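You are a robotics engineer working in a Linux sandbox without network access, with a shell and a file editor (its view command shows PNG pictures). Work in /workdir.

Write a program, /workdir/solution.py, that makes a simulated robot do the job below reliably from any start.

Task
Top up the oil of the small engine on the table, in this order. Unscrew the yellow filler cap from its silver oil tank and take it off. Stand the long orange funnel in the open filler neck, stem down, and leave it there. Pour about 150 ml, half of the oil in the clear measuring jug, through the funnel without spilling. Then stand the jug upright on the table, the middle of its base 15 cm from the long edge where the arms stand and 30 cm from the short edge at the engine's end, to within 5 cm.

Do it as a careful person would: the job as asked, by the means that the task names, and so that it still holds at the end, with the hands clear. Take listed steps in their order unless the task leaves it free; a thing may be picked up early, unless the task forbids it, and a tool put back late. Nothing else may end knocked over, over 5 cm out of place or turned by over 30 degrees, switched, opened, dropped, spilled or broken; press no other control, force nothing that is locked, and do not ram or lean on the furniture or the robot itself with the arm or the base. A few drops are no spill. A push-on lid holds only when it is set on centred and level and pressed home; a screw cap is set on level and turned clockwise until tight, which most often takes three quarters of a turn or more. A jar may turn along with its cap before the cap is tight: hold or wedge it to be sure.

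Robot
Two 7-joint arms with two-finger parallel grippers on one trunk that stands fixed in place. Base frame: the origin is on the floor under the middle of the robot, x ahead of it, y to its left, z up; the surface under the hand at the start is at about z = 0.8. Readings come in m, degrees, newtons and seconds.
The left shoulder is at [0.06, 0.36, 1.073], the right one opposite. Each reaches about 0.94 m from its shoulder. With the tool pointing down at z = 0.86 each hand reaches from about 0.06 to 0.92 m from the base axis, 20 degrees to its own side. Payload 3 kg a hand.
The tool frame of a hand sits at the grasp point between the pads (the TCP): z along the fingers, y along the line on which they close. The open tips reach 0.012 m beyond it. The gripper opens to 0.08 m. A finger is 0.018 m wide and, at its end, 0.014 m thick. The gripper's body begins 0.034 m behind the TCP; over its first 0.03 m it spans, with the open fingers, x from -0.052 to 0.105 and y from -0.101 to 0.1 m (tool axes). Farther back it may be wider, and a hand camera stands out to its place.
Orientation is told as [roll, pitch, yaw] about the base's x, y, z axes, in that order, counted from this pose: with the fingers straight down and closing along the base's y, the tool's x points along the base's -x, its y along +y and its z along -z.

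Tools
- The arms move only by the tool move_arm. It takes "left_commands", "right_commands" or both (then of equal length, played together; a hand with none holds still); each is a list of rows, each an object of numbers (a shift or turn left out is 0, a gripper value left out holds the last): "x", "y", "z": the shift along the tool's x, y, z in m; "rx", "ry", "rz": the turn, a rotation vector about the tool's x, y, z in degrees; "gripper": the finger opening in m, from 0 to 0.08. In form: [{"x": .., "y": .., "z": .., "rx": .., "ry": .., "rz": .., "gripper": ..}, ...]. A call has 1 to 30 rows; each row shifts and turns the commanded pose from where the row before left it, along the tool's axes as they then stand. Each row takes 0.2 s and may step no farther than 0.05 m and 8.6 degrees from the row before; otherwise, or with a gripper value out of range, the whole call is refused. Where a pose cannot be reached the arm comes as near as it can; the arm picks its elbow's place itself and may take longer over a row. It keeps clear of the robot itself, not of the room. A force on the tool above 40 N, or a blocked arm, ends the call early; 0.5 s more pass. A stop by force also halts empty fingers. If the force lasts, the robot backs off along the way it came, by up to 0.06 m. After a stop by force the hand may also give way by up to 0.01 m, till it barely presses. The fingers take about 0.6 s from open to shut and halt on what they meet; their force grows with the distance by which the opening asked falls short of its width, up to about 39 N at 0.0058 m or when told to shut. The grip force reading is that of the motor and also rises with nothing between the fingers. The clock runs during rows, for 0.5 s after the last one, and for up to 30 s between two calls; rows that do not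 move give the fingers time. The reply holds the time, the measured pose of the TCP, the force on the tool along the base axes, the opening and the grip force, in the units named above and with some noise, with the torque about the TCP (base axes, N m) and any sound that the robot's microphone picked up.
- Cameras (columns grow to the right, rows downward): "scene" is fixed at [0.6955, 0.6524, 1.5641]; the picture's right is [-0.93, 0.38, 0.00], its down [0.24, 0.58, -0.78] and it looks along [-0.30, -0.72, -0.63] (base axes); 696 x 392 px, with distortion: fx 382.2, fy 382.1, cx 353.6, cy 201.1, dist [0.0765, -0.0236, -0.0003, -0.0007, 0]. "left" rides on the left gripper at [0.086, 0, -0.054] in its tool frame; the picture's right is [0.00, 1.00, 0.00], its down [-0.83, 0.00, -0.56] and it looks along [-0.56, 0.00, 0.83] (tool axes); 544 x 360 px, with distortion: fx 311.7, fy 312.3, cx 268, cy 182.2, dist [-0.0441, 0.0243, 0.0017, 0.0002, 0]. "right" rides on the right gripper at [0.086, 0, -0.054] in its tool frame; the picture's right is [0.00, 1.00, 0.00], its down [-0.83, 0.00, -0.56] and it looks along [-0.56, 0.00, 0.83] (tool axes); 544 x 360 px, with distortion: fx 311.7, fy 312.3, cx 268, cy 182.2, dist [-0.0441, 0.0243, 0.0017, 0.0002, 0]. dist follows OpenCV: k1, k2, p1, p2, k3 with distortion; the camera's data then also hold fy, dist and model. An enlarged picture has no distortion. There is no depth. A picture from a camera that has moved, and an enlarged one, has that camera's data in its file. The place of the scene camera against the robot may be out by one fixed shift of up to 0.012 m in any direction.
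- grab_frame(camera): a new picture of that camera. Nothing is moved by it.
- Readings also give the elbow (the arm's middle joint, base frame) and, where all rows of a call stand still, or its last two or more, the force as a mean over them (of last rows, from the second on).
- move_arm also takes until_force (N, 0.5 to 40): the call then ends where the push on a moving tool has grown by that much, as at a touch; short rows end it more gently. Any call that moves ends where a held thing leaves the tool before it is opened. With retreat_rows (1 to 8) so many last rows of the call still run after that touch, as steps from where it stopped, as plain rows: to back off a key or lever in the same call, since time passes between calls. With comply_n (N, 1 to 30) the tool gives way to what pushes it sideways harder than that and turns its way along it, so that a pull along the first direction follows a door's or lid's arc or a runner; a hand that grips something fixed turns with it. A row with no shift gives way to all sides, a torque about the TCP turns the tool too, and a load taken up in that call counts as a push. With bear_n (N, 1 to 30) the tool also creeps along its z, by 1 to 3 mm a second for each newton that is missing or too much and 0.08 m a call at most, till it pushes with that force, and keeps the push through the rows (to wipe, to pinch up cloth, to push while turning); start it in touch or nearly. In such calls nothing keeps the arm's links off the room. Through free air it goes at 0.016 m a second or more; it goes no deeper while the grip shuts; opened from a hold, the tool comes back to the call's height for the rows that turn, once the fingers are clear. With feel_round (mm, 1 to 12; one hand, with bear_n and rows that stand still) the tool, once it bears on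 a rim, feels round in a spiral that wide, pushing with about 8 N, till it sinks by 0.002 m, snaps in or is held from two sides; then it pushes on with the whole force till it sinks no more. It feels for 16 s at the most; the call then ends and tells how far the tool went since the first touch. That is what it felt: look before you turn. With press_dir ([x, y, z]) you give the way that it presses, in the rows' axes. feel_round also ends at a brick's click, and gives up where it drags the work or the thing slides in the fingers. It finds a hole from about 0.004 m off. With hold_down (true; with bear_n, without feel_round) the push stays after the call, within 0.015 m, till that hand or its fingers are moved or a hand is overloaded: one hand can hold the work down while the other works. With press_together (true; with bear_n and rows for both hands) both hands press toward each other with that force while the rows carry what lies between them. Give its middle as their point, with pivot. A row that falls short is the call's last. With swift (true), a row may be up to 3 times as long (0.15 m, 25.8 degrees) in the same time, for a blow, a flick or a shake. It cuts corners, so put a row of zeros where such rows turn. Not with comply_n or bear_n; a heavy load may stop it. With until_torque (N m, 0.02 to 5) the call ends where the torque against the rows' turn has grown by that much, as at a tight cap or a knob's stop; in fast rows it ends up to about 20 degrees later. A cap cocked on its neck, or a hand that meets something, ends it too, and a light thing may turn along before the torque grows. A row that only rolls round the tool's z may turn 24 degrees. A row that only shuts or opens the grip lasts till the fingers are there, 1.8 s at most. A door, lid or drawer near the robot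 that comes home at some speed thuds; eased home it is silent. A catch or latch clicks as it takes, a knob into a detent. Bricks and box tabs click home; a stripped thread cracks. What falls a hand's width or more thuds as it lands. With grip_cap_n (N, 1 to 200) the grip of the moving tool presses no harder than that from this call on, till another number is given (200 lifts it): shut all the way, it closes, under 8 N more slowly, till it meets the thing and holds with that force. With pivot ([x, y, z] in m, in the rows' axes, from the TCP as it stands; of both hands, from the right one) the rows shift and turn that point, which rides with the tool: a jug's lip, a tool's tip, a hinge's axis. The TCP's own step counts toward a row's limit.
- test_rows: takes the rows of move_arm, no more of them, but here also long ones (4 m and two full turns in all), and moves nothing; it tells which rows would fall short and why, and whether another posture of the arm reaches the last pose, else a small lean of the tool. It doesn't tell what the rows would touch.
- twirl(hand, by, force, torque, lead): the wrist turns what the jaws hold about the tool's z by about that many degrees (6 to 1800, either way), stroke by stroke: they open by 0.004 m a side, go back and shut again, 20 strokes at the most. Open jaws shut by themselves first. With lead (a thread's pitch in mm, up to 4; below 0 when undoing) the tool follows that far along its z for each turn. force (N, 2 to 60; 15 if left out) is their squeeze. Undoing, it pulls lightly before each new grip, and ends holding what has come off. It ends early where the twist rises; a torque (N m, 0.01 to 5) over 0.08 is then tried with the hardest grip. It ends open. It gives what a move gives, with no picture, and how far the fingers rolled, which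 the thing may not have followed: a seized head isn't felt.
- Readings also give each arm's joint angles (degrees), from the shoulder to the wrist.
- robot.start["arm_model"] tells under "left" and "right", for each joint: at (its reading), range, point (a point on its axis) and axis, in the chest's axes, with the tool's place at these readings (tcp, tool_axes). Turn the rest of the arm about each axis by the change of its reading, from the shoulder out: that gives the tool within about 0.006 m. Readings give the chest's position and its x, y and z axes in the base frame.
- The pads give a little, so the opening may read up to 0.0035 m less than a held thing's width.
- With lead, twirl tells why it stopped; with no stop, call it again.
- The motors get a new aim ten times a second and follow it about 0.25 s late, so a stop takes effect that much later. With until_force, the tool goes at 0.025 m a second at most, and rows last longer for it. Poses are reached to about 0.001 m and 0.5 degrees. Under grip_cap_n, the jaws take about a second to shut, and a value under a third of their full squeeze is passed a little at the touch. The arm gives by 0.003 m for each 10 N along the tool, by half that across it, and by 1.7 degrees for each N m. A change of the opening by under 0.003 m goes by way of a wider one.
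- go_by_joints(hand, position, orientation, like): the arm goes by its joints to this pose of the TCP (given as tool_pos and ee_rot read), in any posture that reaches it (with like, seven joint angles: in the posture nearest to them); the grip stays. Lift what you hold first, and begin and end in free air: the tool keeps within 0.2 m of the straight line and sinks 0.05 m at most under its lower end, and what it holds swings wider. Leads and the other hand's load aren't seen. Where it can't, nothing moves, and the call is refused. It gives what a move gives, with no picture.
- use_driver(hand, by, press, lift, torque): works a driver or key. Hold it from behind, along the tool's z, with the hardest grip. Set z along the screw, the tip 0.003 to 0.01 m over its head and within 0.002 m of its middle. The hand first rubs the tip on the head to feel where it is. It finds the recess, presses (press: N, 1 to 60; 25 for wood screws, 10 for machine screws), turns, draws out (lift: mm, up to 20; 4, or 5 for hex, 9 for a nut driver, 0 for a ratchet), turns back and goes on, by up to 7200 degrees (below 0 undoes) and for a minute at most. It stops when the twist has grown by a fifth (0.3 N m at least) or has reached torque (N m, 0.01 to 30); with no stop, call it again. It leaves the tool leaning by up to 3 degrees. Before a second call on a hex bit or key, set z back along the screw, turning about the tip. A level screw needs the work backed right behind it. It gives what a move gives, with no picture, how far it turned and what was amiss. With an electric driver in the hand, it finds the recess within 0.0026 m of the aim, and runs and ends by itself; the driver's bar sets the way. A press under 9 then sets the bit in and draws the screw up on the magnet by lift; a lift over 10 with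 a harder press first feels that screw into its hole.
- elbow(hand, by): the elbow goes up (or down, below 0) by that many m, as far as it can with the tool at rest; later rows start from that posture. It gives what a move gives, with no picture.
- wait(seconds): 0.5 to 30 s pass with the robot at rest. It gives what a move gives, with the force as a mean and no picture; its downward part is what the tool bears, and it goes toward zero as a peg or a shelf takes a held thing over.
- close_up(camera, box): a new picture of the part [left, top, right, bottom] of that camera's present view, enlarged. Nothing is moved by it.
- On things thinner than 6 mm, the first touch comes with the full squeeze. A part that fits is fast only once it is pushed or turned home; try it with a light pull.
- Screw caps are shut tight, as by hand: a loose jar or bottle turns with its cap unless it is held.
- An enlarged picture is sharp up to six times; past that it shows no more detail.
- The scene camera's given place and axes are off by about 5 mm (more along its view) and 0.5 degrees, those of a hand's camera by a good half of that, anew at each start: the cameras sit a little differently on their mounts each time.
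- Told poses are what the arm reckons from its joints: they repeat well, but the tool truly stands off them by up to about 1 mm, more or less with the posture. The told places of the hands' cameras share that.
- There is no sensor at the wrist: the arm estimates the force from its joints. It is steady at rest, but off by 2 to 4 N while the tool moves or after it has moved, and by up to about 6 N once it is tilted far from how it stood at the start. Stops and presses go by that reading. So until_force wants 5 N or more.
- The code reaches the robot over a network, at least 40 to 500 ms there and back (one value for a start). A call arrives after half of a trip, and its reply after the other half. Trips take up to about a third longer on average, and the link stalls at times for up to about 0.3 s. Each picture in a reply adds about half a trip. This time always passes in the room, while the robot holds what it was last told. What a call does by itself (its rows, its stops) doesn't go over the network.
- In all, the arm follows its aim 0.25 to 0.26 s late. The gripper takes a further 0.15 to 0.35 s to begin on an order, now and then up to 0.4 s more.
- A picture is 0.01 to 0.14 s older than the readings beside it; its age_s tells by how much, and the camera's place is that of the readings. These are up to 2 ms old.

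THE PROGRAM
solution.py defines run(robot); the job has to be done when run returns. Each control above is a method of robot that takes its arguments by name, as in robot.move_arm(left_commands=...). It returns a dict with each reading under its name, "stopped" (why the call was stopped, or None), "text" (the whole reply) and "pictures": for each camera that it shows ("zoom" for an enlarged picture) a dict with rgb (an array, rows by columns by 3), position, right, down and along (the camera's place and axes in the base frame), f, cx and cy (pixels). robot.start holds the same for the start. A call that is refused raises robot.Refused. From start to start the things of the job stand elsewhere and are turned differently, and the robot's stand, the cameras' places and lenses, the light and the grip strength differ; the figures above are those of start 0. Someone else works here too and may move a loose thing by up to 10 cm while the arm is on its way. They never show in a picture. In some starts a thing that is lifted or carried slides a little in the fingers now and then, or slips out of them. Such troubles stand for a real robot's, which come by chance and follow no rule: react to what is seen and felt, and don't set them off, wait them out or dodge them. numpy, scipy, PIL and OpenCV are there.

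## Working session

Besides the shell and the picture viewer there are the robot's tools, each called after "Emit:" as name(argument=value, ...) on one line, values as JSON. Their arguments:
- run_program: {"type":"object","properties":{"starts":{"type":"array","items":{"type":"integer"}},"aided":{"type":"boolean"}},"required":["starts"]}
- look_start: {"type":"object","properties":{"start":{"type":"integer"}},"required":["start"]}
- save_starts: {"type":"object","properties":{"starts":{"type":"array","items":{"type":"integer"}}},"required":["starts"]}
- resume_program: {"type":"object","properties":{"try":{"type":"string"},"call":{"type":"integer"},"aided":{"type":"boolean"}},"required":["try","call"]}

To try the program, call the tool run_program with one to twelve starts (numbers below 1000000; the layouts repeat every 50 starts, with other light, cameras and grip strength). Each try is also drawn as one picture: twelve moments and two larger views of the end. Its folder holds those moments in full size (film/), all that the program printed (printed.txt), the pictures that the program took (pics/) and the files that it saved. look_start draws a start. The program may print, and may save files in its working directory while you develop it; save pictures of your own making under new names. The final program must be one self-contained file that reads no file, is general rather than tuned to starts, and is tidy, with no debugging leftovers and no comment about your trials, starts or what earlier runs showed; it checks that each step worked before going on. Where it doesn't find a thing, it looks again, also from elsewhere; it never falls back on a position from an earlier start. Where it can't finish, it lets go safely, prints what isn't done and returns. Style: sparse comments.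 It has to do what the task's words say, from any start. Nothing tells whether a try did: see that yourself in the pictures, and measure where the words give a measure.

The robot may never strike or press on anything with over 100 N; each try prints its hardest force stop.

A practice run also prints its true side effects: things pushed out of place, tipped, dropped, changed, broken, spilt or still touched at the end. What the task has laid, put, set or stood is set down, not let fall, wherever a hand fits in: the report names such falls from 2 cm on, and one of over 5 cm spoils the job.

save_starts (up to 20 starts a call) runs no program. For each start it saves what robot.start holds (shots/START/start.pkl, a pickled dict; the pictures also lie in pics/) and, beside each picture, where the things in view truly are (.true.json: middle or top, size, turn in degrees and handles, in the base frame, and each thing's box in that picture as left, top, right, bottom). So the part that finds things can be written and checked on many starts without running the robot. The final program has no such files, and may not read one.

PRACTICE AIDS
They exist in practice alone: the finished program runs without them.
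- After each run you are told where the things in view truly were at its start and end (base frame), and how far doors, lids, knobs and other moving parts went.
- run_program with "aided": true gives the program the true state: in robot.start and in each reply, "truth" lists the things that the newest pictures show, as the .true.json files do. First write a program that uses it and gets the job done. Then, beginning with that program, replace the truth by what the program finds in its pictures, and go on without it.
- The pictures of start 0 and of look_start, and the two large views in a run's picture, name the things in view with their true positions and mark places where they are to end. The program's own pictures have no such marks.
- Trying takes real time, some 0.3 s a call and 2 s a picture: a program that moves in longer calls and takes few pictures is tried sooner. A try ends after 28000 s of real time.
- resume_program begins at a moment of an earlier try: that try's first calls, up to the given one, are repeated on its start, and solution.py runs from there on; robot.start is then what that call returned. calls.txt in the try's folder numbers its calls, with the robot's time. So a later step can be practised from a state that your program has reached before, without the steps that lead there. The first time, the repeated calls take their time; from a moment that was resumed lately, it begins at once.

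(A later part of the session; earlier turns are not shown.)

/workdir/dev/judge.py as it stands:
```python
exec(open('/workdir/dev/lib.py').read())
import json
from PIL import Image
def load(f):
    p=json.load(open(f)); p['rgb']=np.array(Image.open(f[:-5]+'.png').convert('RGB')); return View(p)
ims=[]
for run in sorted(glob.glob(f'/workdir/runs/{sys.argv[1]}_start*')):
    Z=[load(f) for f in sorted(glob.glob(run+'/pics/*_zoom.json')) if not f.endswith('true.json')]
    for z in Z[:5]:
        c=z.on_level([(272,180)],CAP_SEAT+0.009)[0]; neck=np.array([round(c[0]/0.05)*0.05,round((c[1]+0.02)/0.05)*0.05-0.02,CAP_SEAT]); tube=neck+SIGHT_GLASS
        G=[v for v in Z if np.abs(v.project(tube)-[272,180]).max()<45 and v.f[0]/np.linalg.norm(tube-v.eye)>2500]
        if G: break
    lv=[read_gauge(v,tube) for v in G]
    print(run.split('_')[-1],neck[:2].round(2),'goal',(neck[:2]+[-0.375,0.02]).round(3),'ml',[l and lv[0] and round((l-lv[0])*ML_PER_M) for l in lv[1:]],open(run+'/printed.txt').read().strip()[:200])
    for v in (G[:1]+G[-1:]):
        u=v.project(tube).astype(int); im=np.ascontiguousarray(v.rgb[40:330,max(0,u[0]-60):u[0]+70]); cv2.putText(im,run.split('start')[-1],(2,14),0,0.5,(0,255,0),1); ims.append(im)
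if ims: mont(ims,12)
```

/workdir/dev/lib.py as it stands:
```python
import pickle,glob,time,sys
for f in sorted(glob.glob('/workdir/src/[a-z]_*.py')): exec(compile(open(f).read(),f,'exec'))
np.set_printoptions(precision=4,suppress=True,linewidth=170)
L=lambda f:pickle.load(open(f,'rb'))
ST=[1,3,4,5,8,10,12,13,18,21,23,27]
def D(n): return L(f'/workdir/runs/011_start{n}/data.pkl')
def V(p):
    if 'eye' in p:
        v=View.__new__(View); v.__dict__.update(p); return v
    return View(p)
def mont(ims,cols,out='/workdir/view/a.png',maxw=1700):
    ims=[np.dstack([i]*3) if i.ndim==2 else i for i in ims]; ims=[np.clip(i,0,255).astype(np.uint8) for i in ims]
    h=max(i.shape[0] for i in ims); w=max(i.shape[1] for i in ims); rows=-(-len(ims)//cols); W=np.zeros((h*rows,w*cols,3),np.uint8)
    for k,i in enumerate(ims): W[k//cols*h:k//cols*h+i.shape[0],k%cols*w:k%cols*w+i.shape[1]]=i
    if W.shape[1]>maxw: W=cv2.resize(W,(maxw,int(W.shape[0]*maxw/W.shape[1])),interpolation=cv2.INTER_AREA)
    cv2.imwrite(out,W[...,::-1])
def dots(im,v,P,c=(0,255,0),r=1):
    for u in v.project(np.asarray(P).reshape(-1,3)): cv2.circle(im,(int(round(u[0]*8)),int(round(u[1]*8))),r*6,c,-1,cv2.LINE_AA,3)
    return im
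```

Emit:
run_program(starts=[302,305,306,309,311,314,315,317,319,322,325,329])

```text
start 302: the program ran to its end; ended at 376 s after 163 calls; force stops 0; side effects: none; picture: runs/046_start302/film.png
truly, at the start (base frame, m): engine oil sump middle [0.66, -0.17, 0.94], turned -90.0 degrees; long funnel middle [0.584, 0.243, 0.824], turned 118.0 degrees; oil filler neck top [0.7, -0.17, 0.947], turned -90.0 degrees; measuring jug middle [0.312, 0.028, 0.872], turned -124.0 degrees; table front strip top [0.305, 0.35, 0.8], turned -90.0 degrees; air filter latch middle [0.788, -0.378, 1.131], turned to 0.0 degrees (shut 0.0, open 90.0); throttle lever middle [0.798, -0.247, 1.127], turned to -0.0 degrees (shut 0.0, open 40.0); air filter lid middle [0.831, -0.338, 1.118], turned to -0.0 degrees (shut 0.0, open 105.0); sooty spark plug middle [0.799, -0.17, 1.15], turned -90.0 degrees; choke lever middle [0.798, -0.265, 1.047], turned to -0.0 degrees (shut 0.0, open 40.0); oil filler cap middle [0.7, -0.17, 1.021], turned -90.0 degrees; release button middle [0.653, -0.405, 0.928], slid to -0.0 (shut 0.0, open 0.004); short tape strip middle [0.537, 0.34, 0.868], turned -93.0 degrees
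truly, at the end (base frame, m): engine oil sump middle [0.66, -0.17, 0.94], turned -90.0 degrees; long funnel middle [0.697, -0.165, 1.074], turned 112.0 degrees; oil filler neck top [0.7, -0.17, 0.947], turned -90.0 degrees; measuring jug middle [0.346, -0.144, 0.872], turned 24.0 degrees; table front strip top [0.305, 0.35, 0.8], turned -90.0 degrees
truly, parts that move: air filter latch turns from 0 (shut) to 90 (open) degrees: 0 at the start, 0 to 0 on the way, 0 at the end; throttle lever turns from 0 (shut) to 40 (open) degrees: -0 at the start, -0 to -0 on the way, -0 at the end; air filter lid turns from 0 (shut) to 105 (open) degrees: -0 at the start, -0 to -0 on the way, -0 at the end; choke lever turns from 0 (shut) to 40 (open) degrees: -0 at the start, -0 to -0 on the way, -0 at the end; release button slides from 0 (shut) to 4 (open) mm: -0 at the start, -0 to -0 on the way, -0 at the end; oil drain valve turns from 0 (shut) to 90 (open) degrees: 0 at the start, 0 to 0 on the way, 0 at the end; flywheel turns from 0 (shut) to 360 (open) degrees: 0 at the start, 0 to 0 on the way, 0 at the end; battery master switch turns from 0 (shut) to 90 (open) degrees: 0 at the start, 0 to 0 on the way, 0 at the end

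start 305: the program ran to its end; ended at 381 s after 174 calls; force stops 0; side effects: none; picture: runs/046_start305/film.png
truly, at the start (base frame, m): engine oil sump middle [0.66, -0.32, 0.94], turned -90.0 degrees; long funnel middle [0.584, 0.093, 0.824], turned 118.0 degrees; oil filler neck top [0.7, -0.32, 0.947], turned -90.0 degrees; measuring jug middle [0.401, -0.218, 0.872], turned -139.0 degrees; table front strip top [0.305, 0.2, 0.8], turned -90.0 degrees; air filter latch middle [0.787, -0.528, 1.131], turned to 0.0 degrees (shut 0.0, open 90.0); throttle lever middle [0.798, -0.397, 1.127], turned to -0.0 degrees (shut 0.0, open 40.0); sooty spark plug middle [0.799, -0.32, 1.15], turned -90.0 degrees; oil filler cap middle [0.7, -0.32, 1.021], turned -90.0 degrees; air filter lid middle [0.831, -0.488, 1.118], turned to -0.0 degrees (shut 0.0, open 105.0); choke lever middle [0.798, -0.416, 1.047], turned to -0.0 degrees (shut 0.0, open 40.0); release button middle [0.652, -0.555, 0.928], slid to -0.0 (shut 0.0, open 0.004); oil drain valve middle [0.608, -0.366, 0.894], turned to 0.0 degrees (shut 0.0, open 90.0)
truly, at the end (base frame, m): engine oil sump middle [0.66, -0.32, 0.94], turned -90.0 degrees; long funnel middle [0.697, -0.315, 1.075], turned 124.0 degrees; oil filler neck top [0.7, -0.32, 0.947], turned -90.0 degrees; measuring jug middle [0.342, -0.302, 0.872], turned -25.0 degrees; table front strip top [0.305, 0.2, 0.8], turned -90.0 degrees
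truly, parts that move: air filter latch turns from 0 (shut) to 90 (open) degrees: 0 at the start, 0 to 0 on the way, 0 at the end; throttle lever turns from 0 (shut) to 40 (open) degrees: -0 at the start, -0 to -0 on the way, -0 at the end; air filter lid turns from 0 (shut) to 105 (open) degrees: -0 at the start, -0 to -0 on the way, -0 at the end; choke lever turns from 0 (shut) to 40 (open) degrees: -0 at the start, -0 to -0 on the way, -0 at the end; release button slides from 0 (shut) to 4 (open) mm: -0 at the start, -0 to -0 on the way, -0 at the end; oil drain valve turns from 0 (shut) to 90 (open) degrees: 0 at the start, 0 to 0 on the way, 0 at the end; flywheel turns from 0 (shut) to 360 (open) degrees: 0 at the start, 0 to 0 on the way, 0 at the end; battery master switch turns from 0 (shut) to 90 (open) degrees: 0 at the start, 0 to 0 on the way, 0 at the end

start 306: the program ran to its end; ended at 277 s after 148 calls; force stops 0; side effects: none; picture: runs/046_start306/film.png
truly, at the start (base frame, m): engine oil sump middle [0.66, -0.32, 0.94], turned -90.0 degrees; long funnel middle [0.584, 0.093, 0.824], turned 118.0 degrees; oil filler neck top [0.7, -0.32, 0.947], turned -90.0 degrees; measuring jug middle [0.426, -0.161, 0.872], turned 32.0 degrees; table front strip top [0.305, 0.2, 0.8], turned -90.0 degrees; oil filler cap middle [0.7, -0.32, 1.021], turned -90.0 degrees; air filter latch middle [0.788, -0.528, 1.131], turned to 0.0 degrees (shut 0.0, open 90.0); throttle lever middle [0.798, -0.397, 1.127], turned to -0.0 degrees (shut 0.0, open 40.0); sooty spark plug middle [0.799, -0.32, 1.15], turned -90.0 degrees; release button middle [0.653, -0.555, 0.928], slid to -0.0 (shut 0.0, open 0.004); oil drain valve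 middle [0.608, -0.366, 0.894], turned to 0.0 degrees (shut 0.0, open 90.0); air filter lid middle [0.831, -0.488, 1.118], turned to -0.0 degrees (shut 0.0, open 105.0); choke lever middle [0.798, -0.415, 1.047], turned to -0.0 degrees (shut 0.0, open 40.0)
truly, at the end (base frame, m): engine oil sump middle [0.66, -0.32, 0.94], turned -90.0 degrees; long funnel middle [0.697, -0.314, 1.075], turned 120.0 degrees; oil filler neck top [0.7, -0.32, 0.947], turned -90.0 degrees; measuring jug middle [0.353, -0.301, 0.872], turned -23.0 degrees; table front strip top [0.305, 0.2, 0.8], turned -90.0 degrees
truly, parts that move: air filter latch turns from 0 (shut) to 90 (open) degrees: 0 at the start, 0 to 0 on the way, 0 at the end; throttle lever turns from 0 (shut) to 40 (open) degrees: -0 at the start, -0 to -0 on the way, -0 at the end; release button slides from 0 (shut) to 4 (open) mm: -0 at the start, -0 to -0 on the way, -0 at the end; oil drain valve turns from 0 (shut) to 90 (open) degrees: 0 at the start, 0 to 0 on the way, 0 at the end; air filter lid turns from 0 (shut) to 105 (open) degrees: -0 at the start, -0 to -0 on the way, -0 at the end; choke lever turns from 0 (shut) to 40 (open) degrees: -0 at the start, -0 to -0 on the way, -0 at the end; battery master switch turns from 0 (shut) to 90 (open) degrees: 0 at the start, 0 to 0 on the way, 0 at the end; crank button slides from 0 (shut) to 4 (open) mm: -0 at the start, -0 to -0 on the way, -0 at the end

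start 309: the program ran to its end; ended at 274 s after 145 calls; force stops 0; side effects: none; picture: runs/046_start309/film.png
truly, at the start (base frame, m): engine oil sump middle [0.71, -0.22, 0.94], turned -90.0 degrees; long funnel middle [0.634, 0.192, 0.824], turned 118.0 degrees; oil filler neck top [0.75, -0.22, 0.947], turned -90.0 degrees; measuring jug middle [0.409, -0.019, 0.872], turned 156.0 degrees; table front strip top [0.355, 0.3, 0.8], turned -90.0 degrees; air filter latch middle [0.837, -0.428, 1.131], turned to 0.0 degrees (shut 0.0, open 90.0); throttle lever middle [0.848, -0.297, 1.127], turned to -0.0 degrees (shut 0.0, open 40.0); air filter lid middle [0.881, -0.388, 1.118], turned to -0.0 degrees (shut 0.0, open 105.0); oil filler cap middle [0.75, -0.22, 1.021], turned -90.0 degrees; sooty spark plug middle [0.849, -0.22, 1.15], turned -90.0 degrees; release button middle [0.702, -0.455, 0.928], slid to -0.0 (shut 0.0, open 0.004); choke lever middle [0.848, -0.316, 1.047], turned to -0.0 degrees (shut 0.0, open 40.0); oil drain valve middle [0.658, -0.266, 0.894], turned to 0.0 degrees (shut 0.0, open 90.0)
truly, at the end (base frame, m): engine oil sump middle [0.71, -0.22, 0.94], turned -90.0 degrees; long funnel middle [0.747, -0.215, 1.074], turned 124.0 degrees; oil filler neck top [0.75, -0.22, 0.947], turned -90.0 degrees; measuring jug middle [0.394, -0.184, 0.872], turned 45.0 degrees; table front strip top [0.355, 0.3, 0.8], turned -90.0 degrees
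truly, parts that move: air filter latch turns from 0 (shut) to 90 (open) degrees: 0 at the start, 0 to 0 on the way, 0 at the end; throttle lever turns from 0 (shut) to 40 (open) degrees: -0 at the start, -0 to -0 on the way, -0 at the end; air filter lid turns from 0 (shut) to 105 (open) degrees: -0 at the start, -0 to -0 on the way, -0 at the end; release button slides from 0 (shut) to 4 (open) mm: -0 at the start, -0 to -0 on the way, -0 at the end; choke lever turns from 0 (shut) to 40 (open) degrees: -0 at the start, -0 to -0 on the way, -0 at the end; oil drain valve turns from 0 (shut) to 90 (open) degrees: 0 at the start, 0 to 0 on the way, 0 at the end; flywheel turns from 0 (shut) to 360 (open) degrees: 0 at the start, 0 to 0 on the way, 0 at the end; battery master switch turns from 0 (shut) to 90 (open) degrees: 0 at the start, 0 to 0 on the way, 0 at the end

start 311: the program ran to its end; ended at 307 s after 150 calls; force stops 0; side effects: none; picture: runs/046_start311/film.png
truly, at the start (base frame, m): engine oil sump middle [0.71, -0.27, 0.94], turned -90.0 degrees; long funnel middle [0.634, 0.143, 0.824], turned 118.0 degrees; oil filler neck top [0.75, -0.27, 0.947], turned -90.0 degrees; measuring jug middle [0.312, -0.038, 0.872], turned 94.0 degrees; table front strip top [0.355, 0.25, 0.8], turned -90.0 degrees; short tape strip middle [0.587, 0.24, 0.868], turned -93.0 degrees; long tape strip middle [0.638, 0.248, 0.868], turned -93.0 degrees; kinked tape strip middle [0.662, 0.238, 0.867], turned -93.0 degrees
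truly, at the end (base frame, m): engine oil sump middle [0.71, -0.27, 0.94], turned -90.0 degrees; long funnel middle [0.747, -0.264, 1.075], turned 124.0 degrees; oil filler neck top [0.75, -0.27, 0.947], turned -90.0 degrees; measuring jug middle [0.398, -0.235, 0.872], turned 0.0 degrees; table front strip top [0.355, 0.25, 0.8], turned -90.0 degrees
truly, parts that move: throttle lever turns from 0 (shut) to 40 (open) degrees: -0 at the start, -0 to -0 on the way, -0 at the end; choke lever turns from 0 (shut) to 40 (open) degrees: -0 at the start, -0 to -0 on the way, -0 at the end; air filter lid turns from 0 (shut) to 105 (open) degrees: -0 at the start, -0 to -0 on the way, -0 at the end; oil drain valve turns from 0 (shut) to 90 (open) degrees: 0 at the start, 0 to 0 on the way, 0 at the end; flywheel turns from 0 (shut) to 360 (open) degrees: 0 at the start, 0 to 0 on the way, 0 at the end; battery master switch turns from 0 (shut) to 90 (open) degrees: 0 at the start, 0 to 0 on the way, 0 at the end; release button slides from 0 (shut) to 4 (open) mm: -0 at the start, -0 to -0 on the way, -0 at the end; crank button slides from 0 (shut) to 4 (open) mm: -0 at the start, -0 to -0 on the way, -0 at the end

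start 314: the program ran to its end; ended at 263 s after 150 calls; force stops 0; side effects: none; picture: runs/046_start314/film.png
truly, at the start (base frame, m): engine oil sump middle [0.66, -0.22, 0.94], turned -90.0 degrees; long funnel middle [0.584, 0.193, 0.824], turned 118.0 degrees; oil filler neck top [0.7, -0.22, 0.947], turned -90.0 degrees; measuring jug middle [0.29, 0.031, 0.872], turned 122.0 degrees; table front strip top [0.305, 0.3, 0.8], turned -90.0 degrees; air filter latch middle [0.787, -0.428, 1.131], turned to 0.0 degrees (shut 0.0, open 90.0); throttle lever middle [0.798, -0.297, 1.127], turned to -0.0 degrees (shut 0.0, open 40.0); air filter lid middle [0.831, -0.388, 1.118], turned to -0.0 degrees (shut 0.0, open 105.0); sooty spark plug middle [0.799, -0.22, 1.15], turned -90.0 degrees; choke lever middle [0.798, -0.316, 1.047], turned to -0.0 degrees (shut 0.0, open 40.0); oil filler cap middle [0.7, -0.22, 1.021], turned -90.0 degrees; release button middle [0.652, -0.455, 0.928], slid to -0.0 (shut 0.0, open 0.004)
truly, at the end (base frame, m): engine oil sump middle [0.66, -0.22, 0.94], turned -90.0 degrees; long funnel middle [0.697, -0.215, 1.075], turned 118.0 degrees; oil filler neck top [0.7, -0.22, 0.947], turned -90.0 degrees; measuring jug middle [0.346, -0.188, 0.872], turned 45.0 degrees; table front strip top [0.305, 0.3, 0.8], turned -90.0 degrees
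truly, parts that move: air filter latch turns from 0 (shut) to 90 (open) degrees: 0 at the start, 0 to 0 on the way, 0 at the end; throttle lever turns from 0 (shut) to 40 (open) degrees: -0 at the start, -0 to -0 on the way, -0 at the end; air filter lid turns from 0 (shut) to 105 (open) degrees: -0 at the start, -0 to -0 on the way, -0 at the end; choke lever turns from 0 (shut) to 40 (open) degrees: -0 at the start, -0 to -0 on the way, -0 at the end; release button slides from 0 (shut) to 4 (open) mm: -0 at the start, -0 to -0 on the way, -0 at the end; oil drain valve turns from 0 (shut) to 90 (open) degrees: 0 at the start, 0 to 0 on the way, 0 at the end; flywheel turns from 0 (shut) to 360 (open) degrees: 0 at the start, 0 to 0 on the way, 0 at the end; battery master switch turns from 0 (shut) to 90 (open) degrees: 0 at the start, 0 to 0 on the way, 0 at the end

start 315: the program ran to its end; ended at 344 s after 164 calls; force stops 0; side effects: none; picture: runs/046_start315/film.png
truly, at the start (base frame, m): engine oil sump middle [0.71, -0.22, 0.94], turned -90.0 degrees; long funnel middle [0.634, 0.193, 0.824], turned 118.0 degrees; oil filler neck top [0.75, -0.22, 0.947], turned -90.0 degrees; measuring jug middle [0.357, 0.016, 0.872], turned -32.0 degrees; table front strip top [0.355, 0.3, 0.8], turned -90.0 degrees; throttle lever middle [0.848, -0.297, 1.127], turned to -0.0 degrees (shut 0.0, open 40.0); sooty spark plug middle [0.849, -0.22, 1.15], turned -90.0 degrees; oil filler cap middle [0.75, -0.22, 1.021], turned -90.0 degrees; air filter latch middle [0.838, -0.428, 1.131], turned to 0.0 degrees (shut 0.0, open 90.0); air filter lid middle [0.881, -0.388, 1.118], turned to -0.0 degrees (shut 0.0, open 105.0); choke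 lever middle [0.848, -0.315, 1.047], turned to -0.0 degrees (shut 0.0, open 40.0); oil drain valve middle [0.658, -0.266, 0.894], turned to 0.0 degrees (shut 0.0, open 90.0); release button middle [0.703, -0.455, 0.928], slid to -0.0 (shut 0.0, open 0.004)
truly, at the end (base frame, m): engine oil sump middle [0.71, -0.22, 0.94], turned -90.0 degrees; long funnel middle [0.747, -0.215, 1.074], turned 124.0 degrees; oil filler neck top [0.75, -0.22, 0.947], turned -90.0 degrees; measuring jug middle [0.399, -0.183, 0.872], turned 45.0 degrees; table front strip top [0.355, 0.3, 0.8], turned -90.0 degrees
truly, parts that move: throttle lever turns from 0 (shut) to 40 (open) degrees: -0 at the start, -0 to -0 on the way, -0 at the end; air filter latch turns from 0 (shut) to 90 (open) degrees: 0 at the start, 0 to 0 on the way, 0 at the end; air filter lid turns from 0 (shut) to 105 (open) degrees: -0 at the start, -0 to -0 on the way, -0 at the end; choke lever turns from 0 (shut) to 40 (open) degrees: -0 at the start, -0 to -0 on the way, -0 at the end; oil drain valve turns from 0 (shut) to 90 (open) degrees: 0 at the start, 0 to 0 on the way, 0 at the end; release button slides from 0 (shut) to 4 (open) mm: -0 at the start, -0 to -0 on the way, -0 at the end; flywheel turns from 0 (shut) to 360 (open) degrees: 0 at the start, 0 to 0 on the way, 0 at the end; battery master switch turns from 0 (shut) to 90 (open) degrees: 0 at the start, 0 to 0 on the way, 0 at the end

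start 317: the program ran to its end; ended at 340 s after 167 calls; force stops 0; side effects: none; picture: runs/046_start317/film.png
truly, at the start (base frame, m): engine oil sump middle [0.66, -0.32, 0.94], turned -90.0 degrees; long funnel middle [0.584, 0.093, 0.824], turned 118.0 degrees; oil filler neck top [0.7, -0.32, 0.947], turned -90.0 degrees; measuring jug middle [0.267, -0.131, 0.872], turned -108.0 degrees; table front strip top [0.305, 0.2, 0.8], turned -90.0 degrees; air filter latch middle [0.787, -0.528, 1.131], turned to 0.0 degrees (shut 0.0, open 90.0); throttle lever middle [0.798, -0.397, 1.127], turned to -0.0 degrees (shut 0.0, open 40.0); sooty spark plug middle [0.799, -0.32, 1.15], turned -90.0 degrees; oil filler cap middle [0.7, -0.32, 1.021], turned -90.0 degrees; air filter lid middle [0.831, -0.488, 1.118], turned to -0.0 degrees (shut 0.0, open 105.0); choke lever middle [0.798, -0.416, 1.047], turned to -0.0 degrees (shut 0.0, open 40.0); release button middle [0.652, -0.555, 0.928], slid to -0.0 (shut 0.0, open 0.004); oil drain valve middle [0.608, -0.366, 0.894], turned to 0.0 degrees (shut 0.0, open 90.0)
truly, at the end (base frame, m): engine oil sump middle [0.66, -0.32, 0.94], turned -90.0 degrees; long funnel middle [0.697, -0.315, 1.075], turned 119.0 degrees; oil filler neck top [0.7, -0.32, 0.947], turned -90.0 degrees; measuring jug middle [0.351, -0.3, 0.872], turned -25.0 degrees; table front strip top [0.305, 0.2, 0.8], turned -90.0 degrees
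truly, parts that move: air filter latch turns from 0 (shut) to 90 (open) degrees: 0 at the start, 0 to 0 on the way, 0 at the end; throttle lever turns from 0 (shut) to 40 (open) degrees: -0 at the start, -0 to -0 on the way, -0 at the end; air filter lid turns from 0 (shut) to 105 (open) degrees: -0 at the start, -0 to -0 on the way, -0 at the end; choke lever turns from 0 (shut) to 40 (open) degrees: -0 at the start, -0 to -0 on the way, -0 at the end; release button slides from 0 (shut) to 4 (open) mm: -0 at the start, -0 to -0 on the way, -0 at the end; oil drain valve turns from 0 (shut) to 90 (open) degrees: 0 at the start, 0 to 0 on the way, 0 at the end; flywheel turns from 0 (shut) to 360 (open) degrees: 0 at the start, 0 to 0 on the way, 0 at the end; battery master switch turns from 0 (shut) to 90 (open) degrees: 0 at the start, 0 to 0 on the way, 0 at the end

start 319: the program ran to its end; ended at 280 s after 154 calls; force stops 0; side effects: none; picture: runs/046_start319/film.png
truly, at the start (base frame, m): engine oil sump middle [0.66, -0.32, 0.94], turned -90.0 degrees; long funnel middle [0.584, 0.093, 0.824], turned 118.0 degrees; oil filler neck top [0.7, -0.32, 0.947], turned -90.0 degrees; measuring jug middle [0.425, -0.197, 0.872], turned 116.0 degrees; table front strip top [0.305, 0.2, 0.8], turned -90.0 degrees; short tape strip middle [0.537, 0.19, 0.868], turned -93.0 degrees
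truly, at the end (base frame, m): engine oil sump middle [0.66, -0.32, 0.94], turned -90.0 degrees; long funnel middle [0.697, -0.315, 1.075], turned 123.0 degrees; oil filler neck top [0.7, -0.32, 0.947], turned -90.0 degrees; measuring jug middle [0.349, -0.288, 0.872], turned 0.0 degrees; table front strip top [0.305, 0.2, 0.8], turned -90.0 degrees
truly, parts that move: throttle lever turns from 0 (shut) to 40 (open) degrees: -0 at the start, -0 to -0 on the way, -0 at the end; air filter latch turns from 0 (shut) to 90 (open) degrees: 0 at the start, 0 to 0 on the way, 0 at the end; air filter lid turns from 0 (shut) to 105 (open) degrees: -0 at the start, -0 to -0 on the way, -0 at the end; choke lever turns from 0 (shut) to 40 (open) degrees: -0 at the start, -0 to -0 on the way, -0 at the end; oil drain valve turns from 0 (shut) to 90 (open) degrees: 0 at the start, 0 to 0 on the way, 0 at the end; flywheel turns from 0 (shut) to 360 (open) degrees: 0 at the start, 0 to 0 on the way, 0 at the end; release button slides from 0 (shut) to 4 (open) mm: -0 at the start, -0 to -0 on the way, -0 at the end; battery master switch turns from 0 (shut) to 90 (open) degrees: 0 at the start, 0 to 0 on the way, 0 at the end

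start 322: the program ran to its end; ended at 322 s after 153 calls; force stops 0; side effects: none; picture: runs/046_start322/film.png
truly, at the start (base frame, m): engine oil sump middle [0.71, -0.22, 0.94], turned -90.0 degrees; long funnel middle [0.634, 0.193, 0.824], turned 118.0 degrees; oil filler neck top [0.75, -0.22, 0.947], turned -90.0 degrees; measuring jug middle [0.445, -0.102, 0.872], turned -159.0 degrees; table front strip top [0.355, 0.3, 0.8], turned -90.0 degrees; air filter latch middle [0.838, -0.428, 1.131], turned to 0.0 degrees (shut 0.0, open 90.0); throttle lever middle [0.848, -0.297, 1.127], turned to -0.0 degrees (shut 0.0, open 40.0); oil filler cap middle [0.75, -0.22, 1.021], turned -90.0 degrees; sooty spark plug middle [0.849, -0.22, 1.15], turned -90.0 degrees; air filter lid middle [0.881, -0.388, 1.118], turned to -0.0 degrees (shut 0.0, open 105.0); choke lever middle [0.848, -0.315, 1.047], turned to -0.0 degrees (shut 0.0, open 40.0); release button middle [0.703, -0.455, 0.928], slid to -0.0 (shut 0.0, open 0.004); oil drain valve middle [0.658, -0.266, 0.894], turned to 0.0 degrees (shut 0.0, open 90.0); used oil filter middle [0.755, -0.325, 0.896], turned -90.0 degrees; battery master switch middle [0.699, -0.401, 0.865], turned to 0.0 degrees (shut 0.0, open 90.0); crank button middle [0.703, -0.46, 0.864], slid to -0.0 (shut 0.0, open 0.004)
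truly, at the end (base frame, m): engine oil sump middle [0.71, -0.22, 0.94], turned -90.0 degrees; long funnel middle [0.747, -0.215, 1.074], turned 123.0 degrees; oil filler neck top [0.75, -0.22, 0.947], turned -90.0 degrees; measuring jug middle [0.398, -0.182, 0.872], turned 45.0 degrees; table front strip top [0.355, 0.3, 0.8], turned -90.0 degrees
truly, parts that move: air filter latch turns from 0 (shut) to 90 (open) degrees: 0 at the start, 0 to 0 on the way, 0 at the end; throttle lever turns from 0 (shut) to 40 (open) degrees: -0 at the start, -0 to -0 on the way, -0 at the end; air filter lid turns from 0 (shut) to 105 (open) degrees: -0 at the start, -0 to -0 on the way, -0 at the end; choke lever turns from 0 (shut) to 40 (open) degrees: -0 at the start, -0 to -0 on the way, -0 at the end; release button slides from 0 (shut) to 4 (open) mm: -0 at the start, -0 to -0 on the way, -0 at the end; oil drain valve turns from 0 (shut) to 90 (open) degrees: 0 at the start, 0 to 0 on the way, 0 at the end; battery master switch turns from 0 (shut) to 90 (open) degrees: 0 at the start, 0 to 0 on the way, 0 at the end; crank button slides from 0 (shut) to 4 (open) mm: -0 at the start, -0 to -0 on the way, -0 at the end

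start 325: the program ran to its end; ended at 297 s after 147 calls; force stops 0; side effects: none; picture: runs/046_start325/film.png
truly, at the start (base frame, m): engine oil sump middle [0.71, -0.32, 0.94], turned -90.0 degrees; long funnel middle [0.634, 0.092, 0.824], turned 118.0 degrees; oil filler neck top [0.75, -0.32, 0.947], turned -90.0 degrees; measuring jug middle [0.303, -0.091, 0.872], turned 46.0 degrees; table front strip top [0.355, 0.2, 0.8], turned -90.0 degrees; oil filler cap middle [0.75, -0.32, 1.021], turned -90.0 degrees
truly, at the end (base frame, m): engine oil sump middle [0.71, -0.32, 0.94], turned -90.0 degrees; long funnel middle [0.748, -0.315, 1.075], turned 118.0 degrees; oil filler neck top [0.75, -0.32, 0.947], turned -90.0 degrees; measuring jug middle [0.401, -0.298, 0.872], turned -25.0 degrees; table front strip top [0.355, 0.2, 0.8], turned -90.0 degrees
truly, parts that move: throttle lever turns from 0 (shut) to 40 (open) degrees: -0 at the start, -0 to -0 on the way, -0 at the end; choke lever turns from 0 (shut) to 40 (open) degrees: -0 at the start, -0 to -0 on the way, -0 at the end; air filter latch turns from 0 (shut) to 90 (open) degrees: 0 at the start, 0 to 0 on the way, 0 at the end; air filter lid turns from 0 (shut) to 105 (open) degrees: -0 at the start, -0 to -0 on the way, -0 at the end; oil drain valve turns from 0 (shut) to 90 (open) degrees: 0 at the start, 0 to 0 on the way, 0 at the end; flywheel turns from 0 (shut) to 360 (open) degrees: 0 at the start, 0 to 0 on the way, 0 at the end; battery master switch turns from 0 (shut) to 90 (open) degrees: 0 at the start, 0 to 0 on the way, 0 at the end; release button slides from 0 (shut) to 4 (open) mm: -0 at the start, -0 to -0 on the way, -0 at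 the end

start 329: the program ran to its end; ended at 263 s after 147 calls; force stops 0; side effects: none; picture: runs/046_start329/film.png
truly, at the start (base frame, m): engine oil sump middle [0.71, -0.22, 0.94], turned -90.0 degrees; long funnel middle [0.634, 0.193, 0.824], turned 118.0 degrees; oil filler neck top [0.75, -0.22, 0.947], turned -90.0 degrees; measuring jug middle [0.406, 0.097, 0.872], turned 94.0 degrees; table front strip top [0.355, 0.3, 0.8], turned -90.0 degrees; air filter latch middle [0.838, -0.428, 1.131], turned to 0.0 degrees (shut 0.0, open 90.0); throttle lever middle [0.848, -0.297, 1.127], turned to -0.0 degrees (shut 0.0, open 40.0); sooty spark plug middle [0.849, -0.22, 1.15], turned -90.0 degrees; oil filler cap middle [0.75, -0.22, 1.021], turned -90.0 degrees; air filter lid middle [0.881, -0.388, 1.118], turned to -0.0 degrees (shut 0.0, open 105.0); choke lever middle [0.848, -0.315, 1.047], turned to -0.0 degrees (shut 0.0, open 40.0)
truly, at the end (base frame, m): engine oil sump middle [0.71, -0.22, 0.94], turned -90.0 degrees; long funnel middle [0.747, -0.214, 1.075], turned 126.0 degrees; oil filler neck top [0.75, -0.22, 0.947], turned -90.0 degrees; measuring jug middle [0.393, -0.179, 0.872], turned 45.0 degrees; table front strip top [0.355, 0.3, 0.8], turned -90.0 degrees
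truly, parts that move: air filter latch turns from 0 (shut) to 90 (open) degrees: 0 at the start, 0 to 0 on the way, 0 at the end; throttle lever turns from 0 (shut) to 40 (open) degrees: -0 at the start, -0 to -0 on the way, -0 at the end; air filter lid turns from 0 (shut) to 105 (open) degrees: -0 at the start, -0 to -0 on the way, -0 at the end; choke lever turns from 0 (shut) to 40 (open) degrees: -0 at the start, -0 to -0 on the way, -0 at the end; oil drain valve turns from 0 (shut) to 90 (open) degrees: 0 at the start, 0 to 0 on the way, 0 at the end; flywheel turns from 0 (shut) to 360 (open) degrees: 0 at the start, 0 to 0 on the way, 0 at the end; battery master switch turns from 0 (shut) to 90 (open) degrees: 0 at the start, 0 to 0 on the way, 0 at the end; release button slides from 0 (shut) to 4 (open) mm: -0 at the start, -0 to -0 on the way, -0 at the end
```

```bash
cd /workdir; python3 dev/judge.py 046
```

```text
start302 [ 0.7  -0.17] goal [ 0.325 -0.15 ] ml [89, 153] 
start305 [ 0.7  -0.32] goal [ 0.325 -0.3  ] ml [90, 150] 
start306 [ 0.7  -0.32] goal [ 0.325 -0.3  ] ml [92, 153] 
start309 [ 0.75 -0.22] goal [ 0.375 -0.2  ] ml [93, 154] 
start311 [ 0.75 -0.27] goal [ 0.375 -0.25 ] ml [87, 157] 
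start314 [ 0.7  -0.22] goal [ 0.325 -0.2  ] ml [96, 151] 
start315 [ 0.75 -0.22] goal [ 0.375 -0.2  ] ml [90, 153] 
start317 [ 0.7  -0.32] goal [ 0.325 -0.3  ] ml [88, 145] 
start319 [ 0.7  -0.32] goal [ 0.325 -0.3  ] ml [90, 151] 
start322 [ 0.75 -0.22] goal [ 0.375 -0.2  ] ml [90, 153] 
start325 [ 0.75 -0.32] goal [ 0.375 -0.3  ] ml [90, 150] 
start329 [ 0.75 -0.22] goal [ 0.375 -0.2  ] ml [90, 152] 
```

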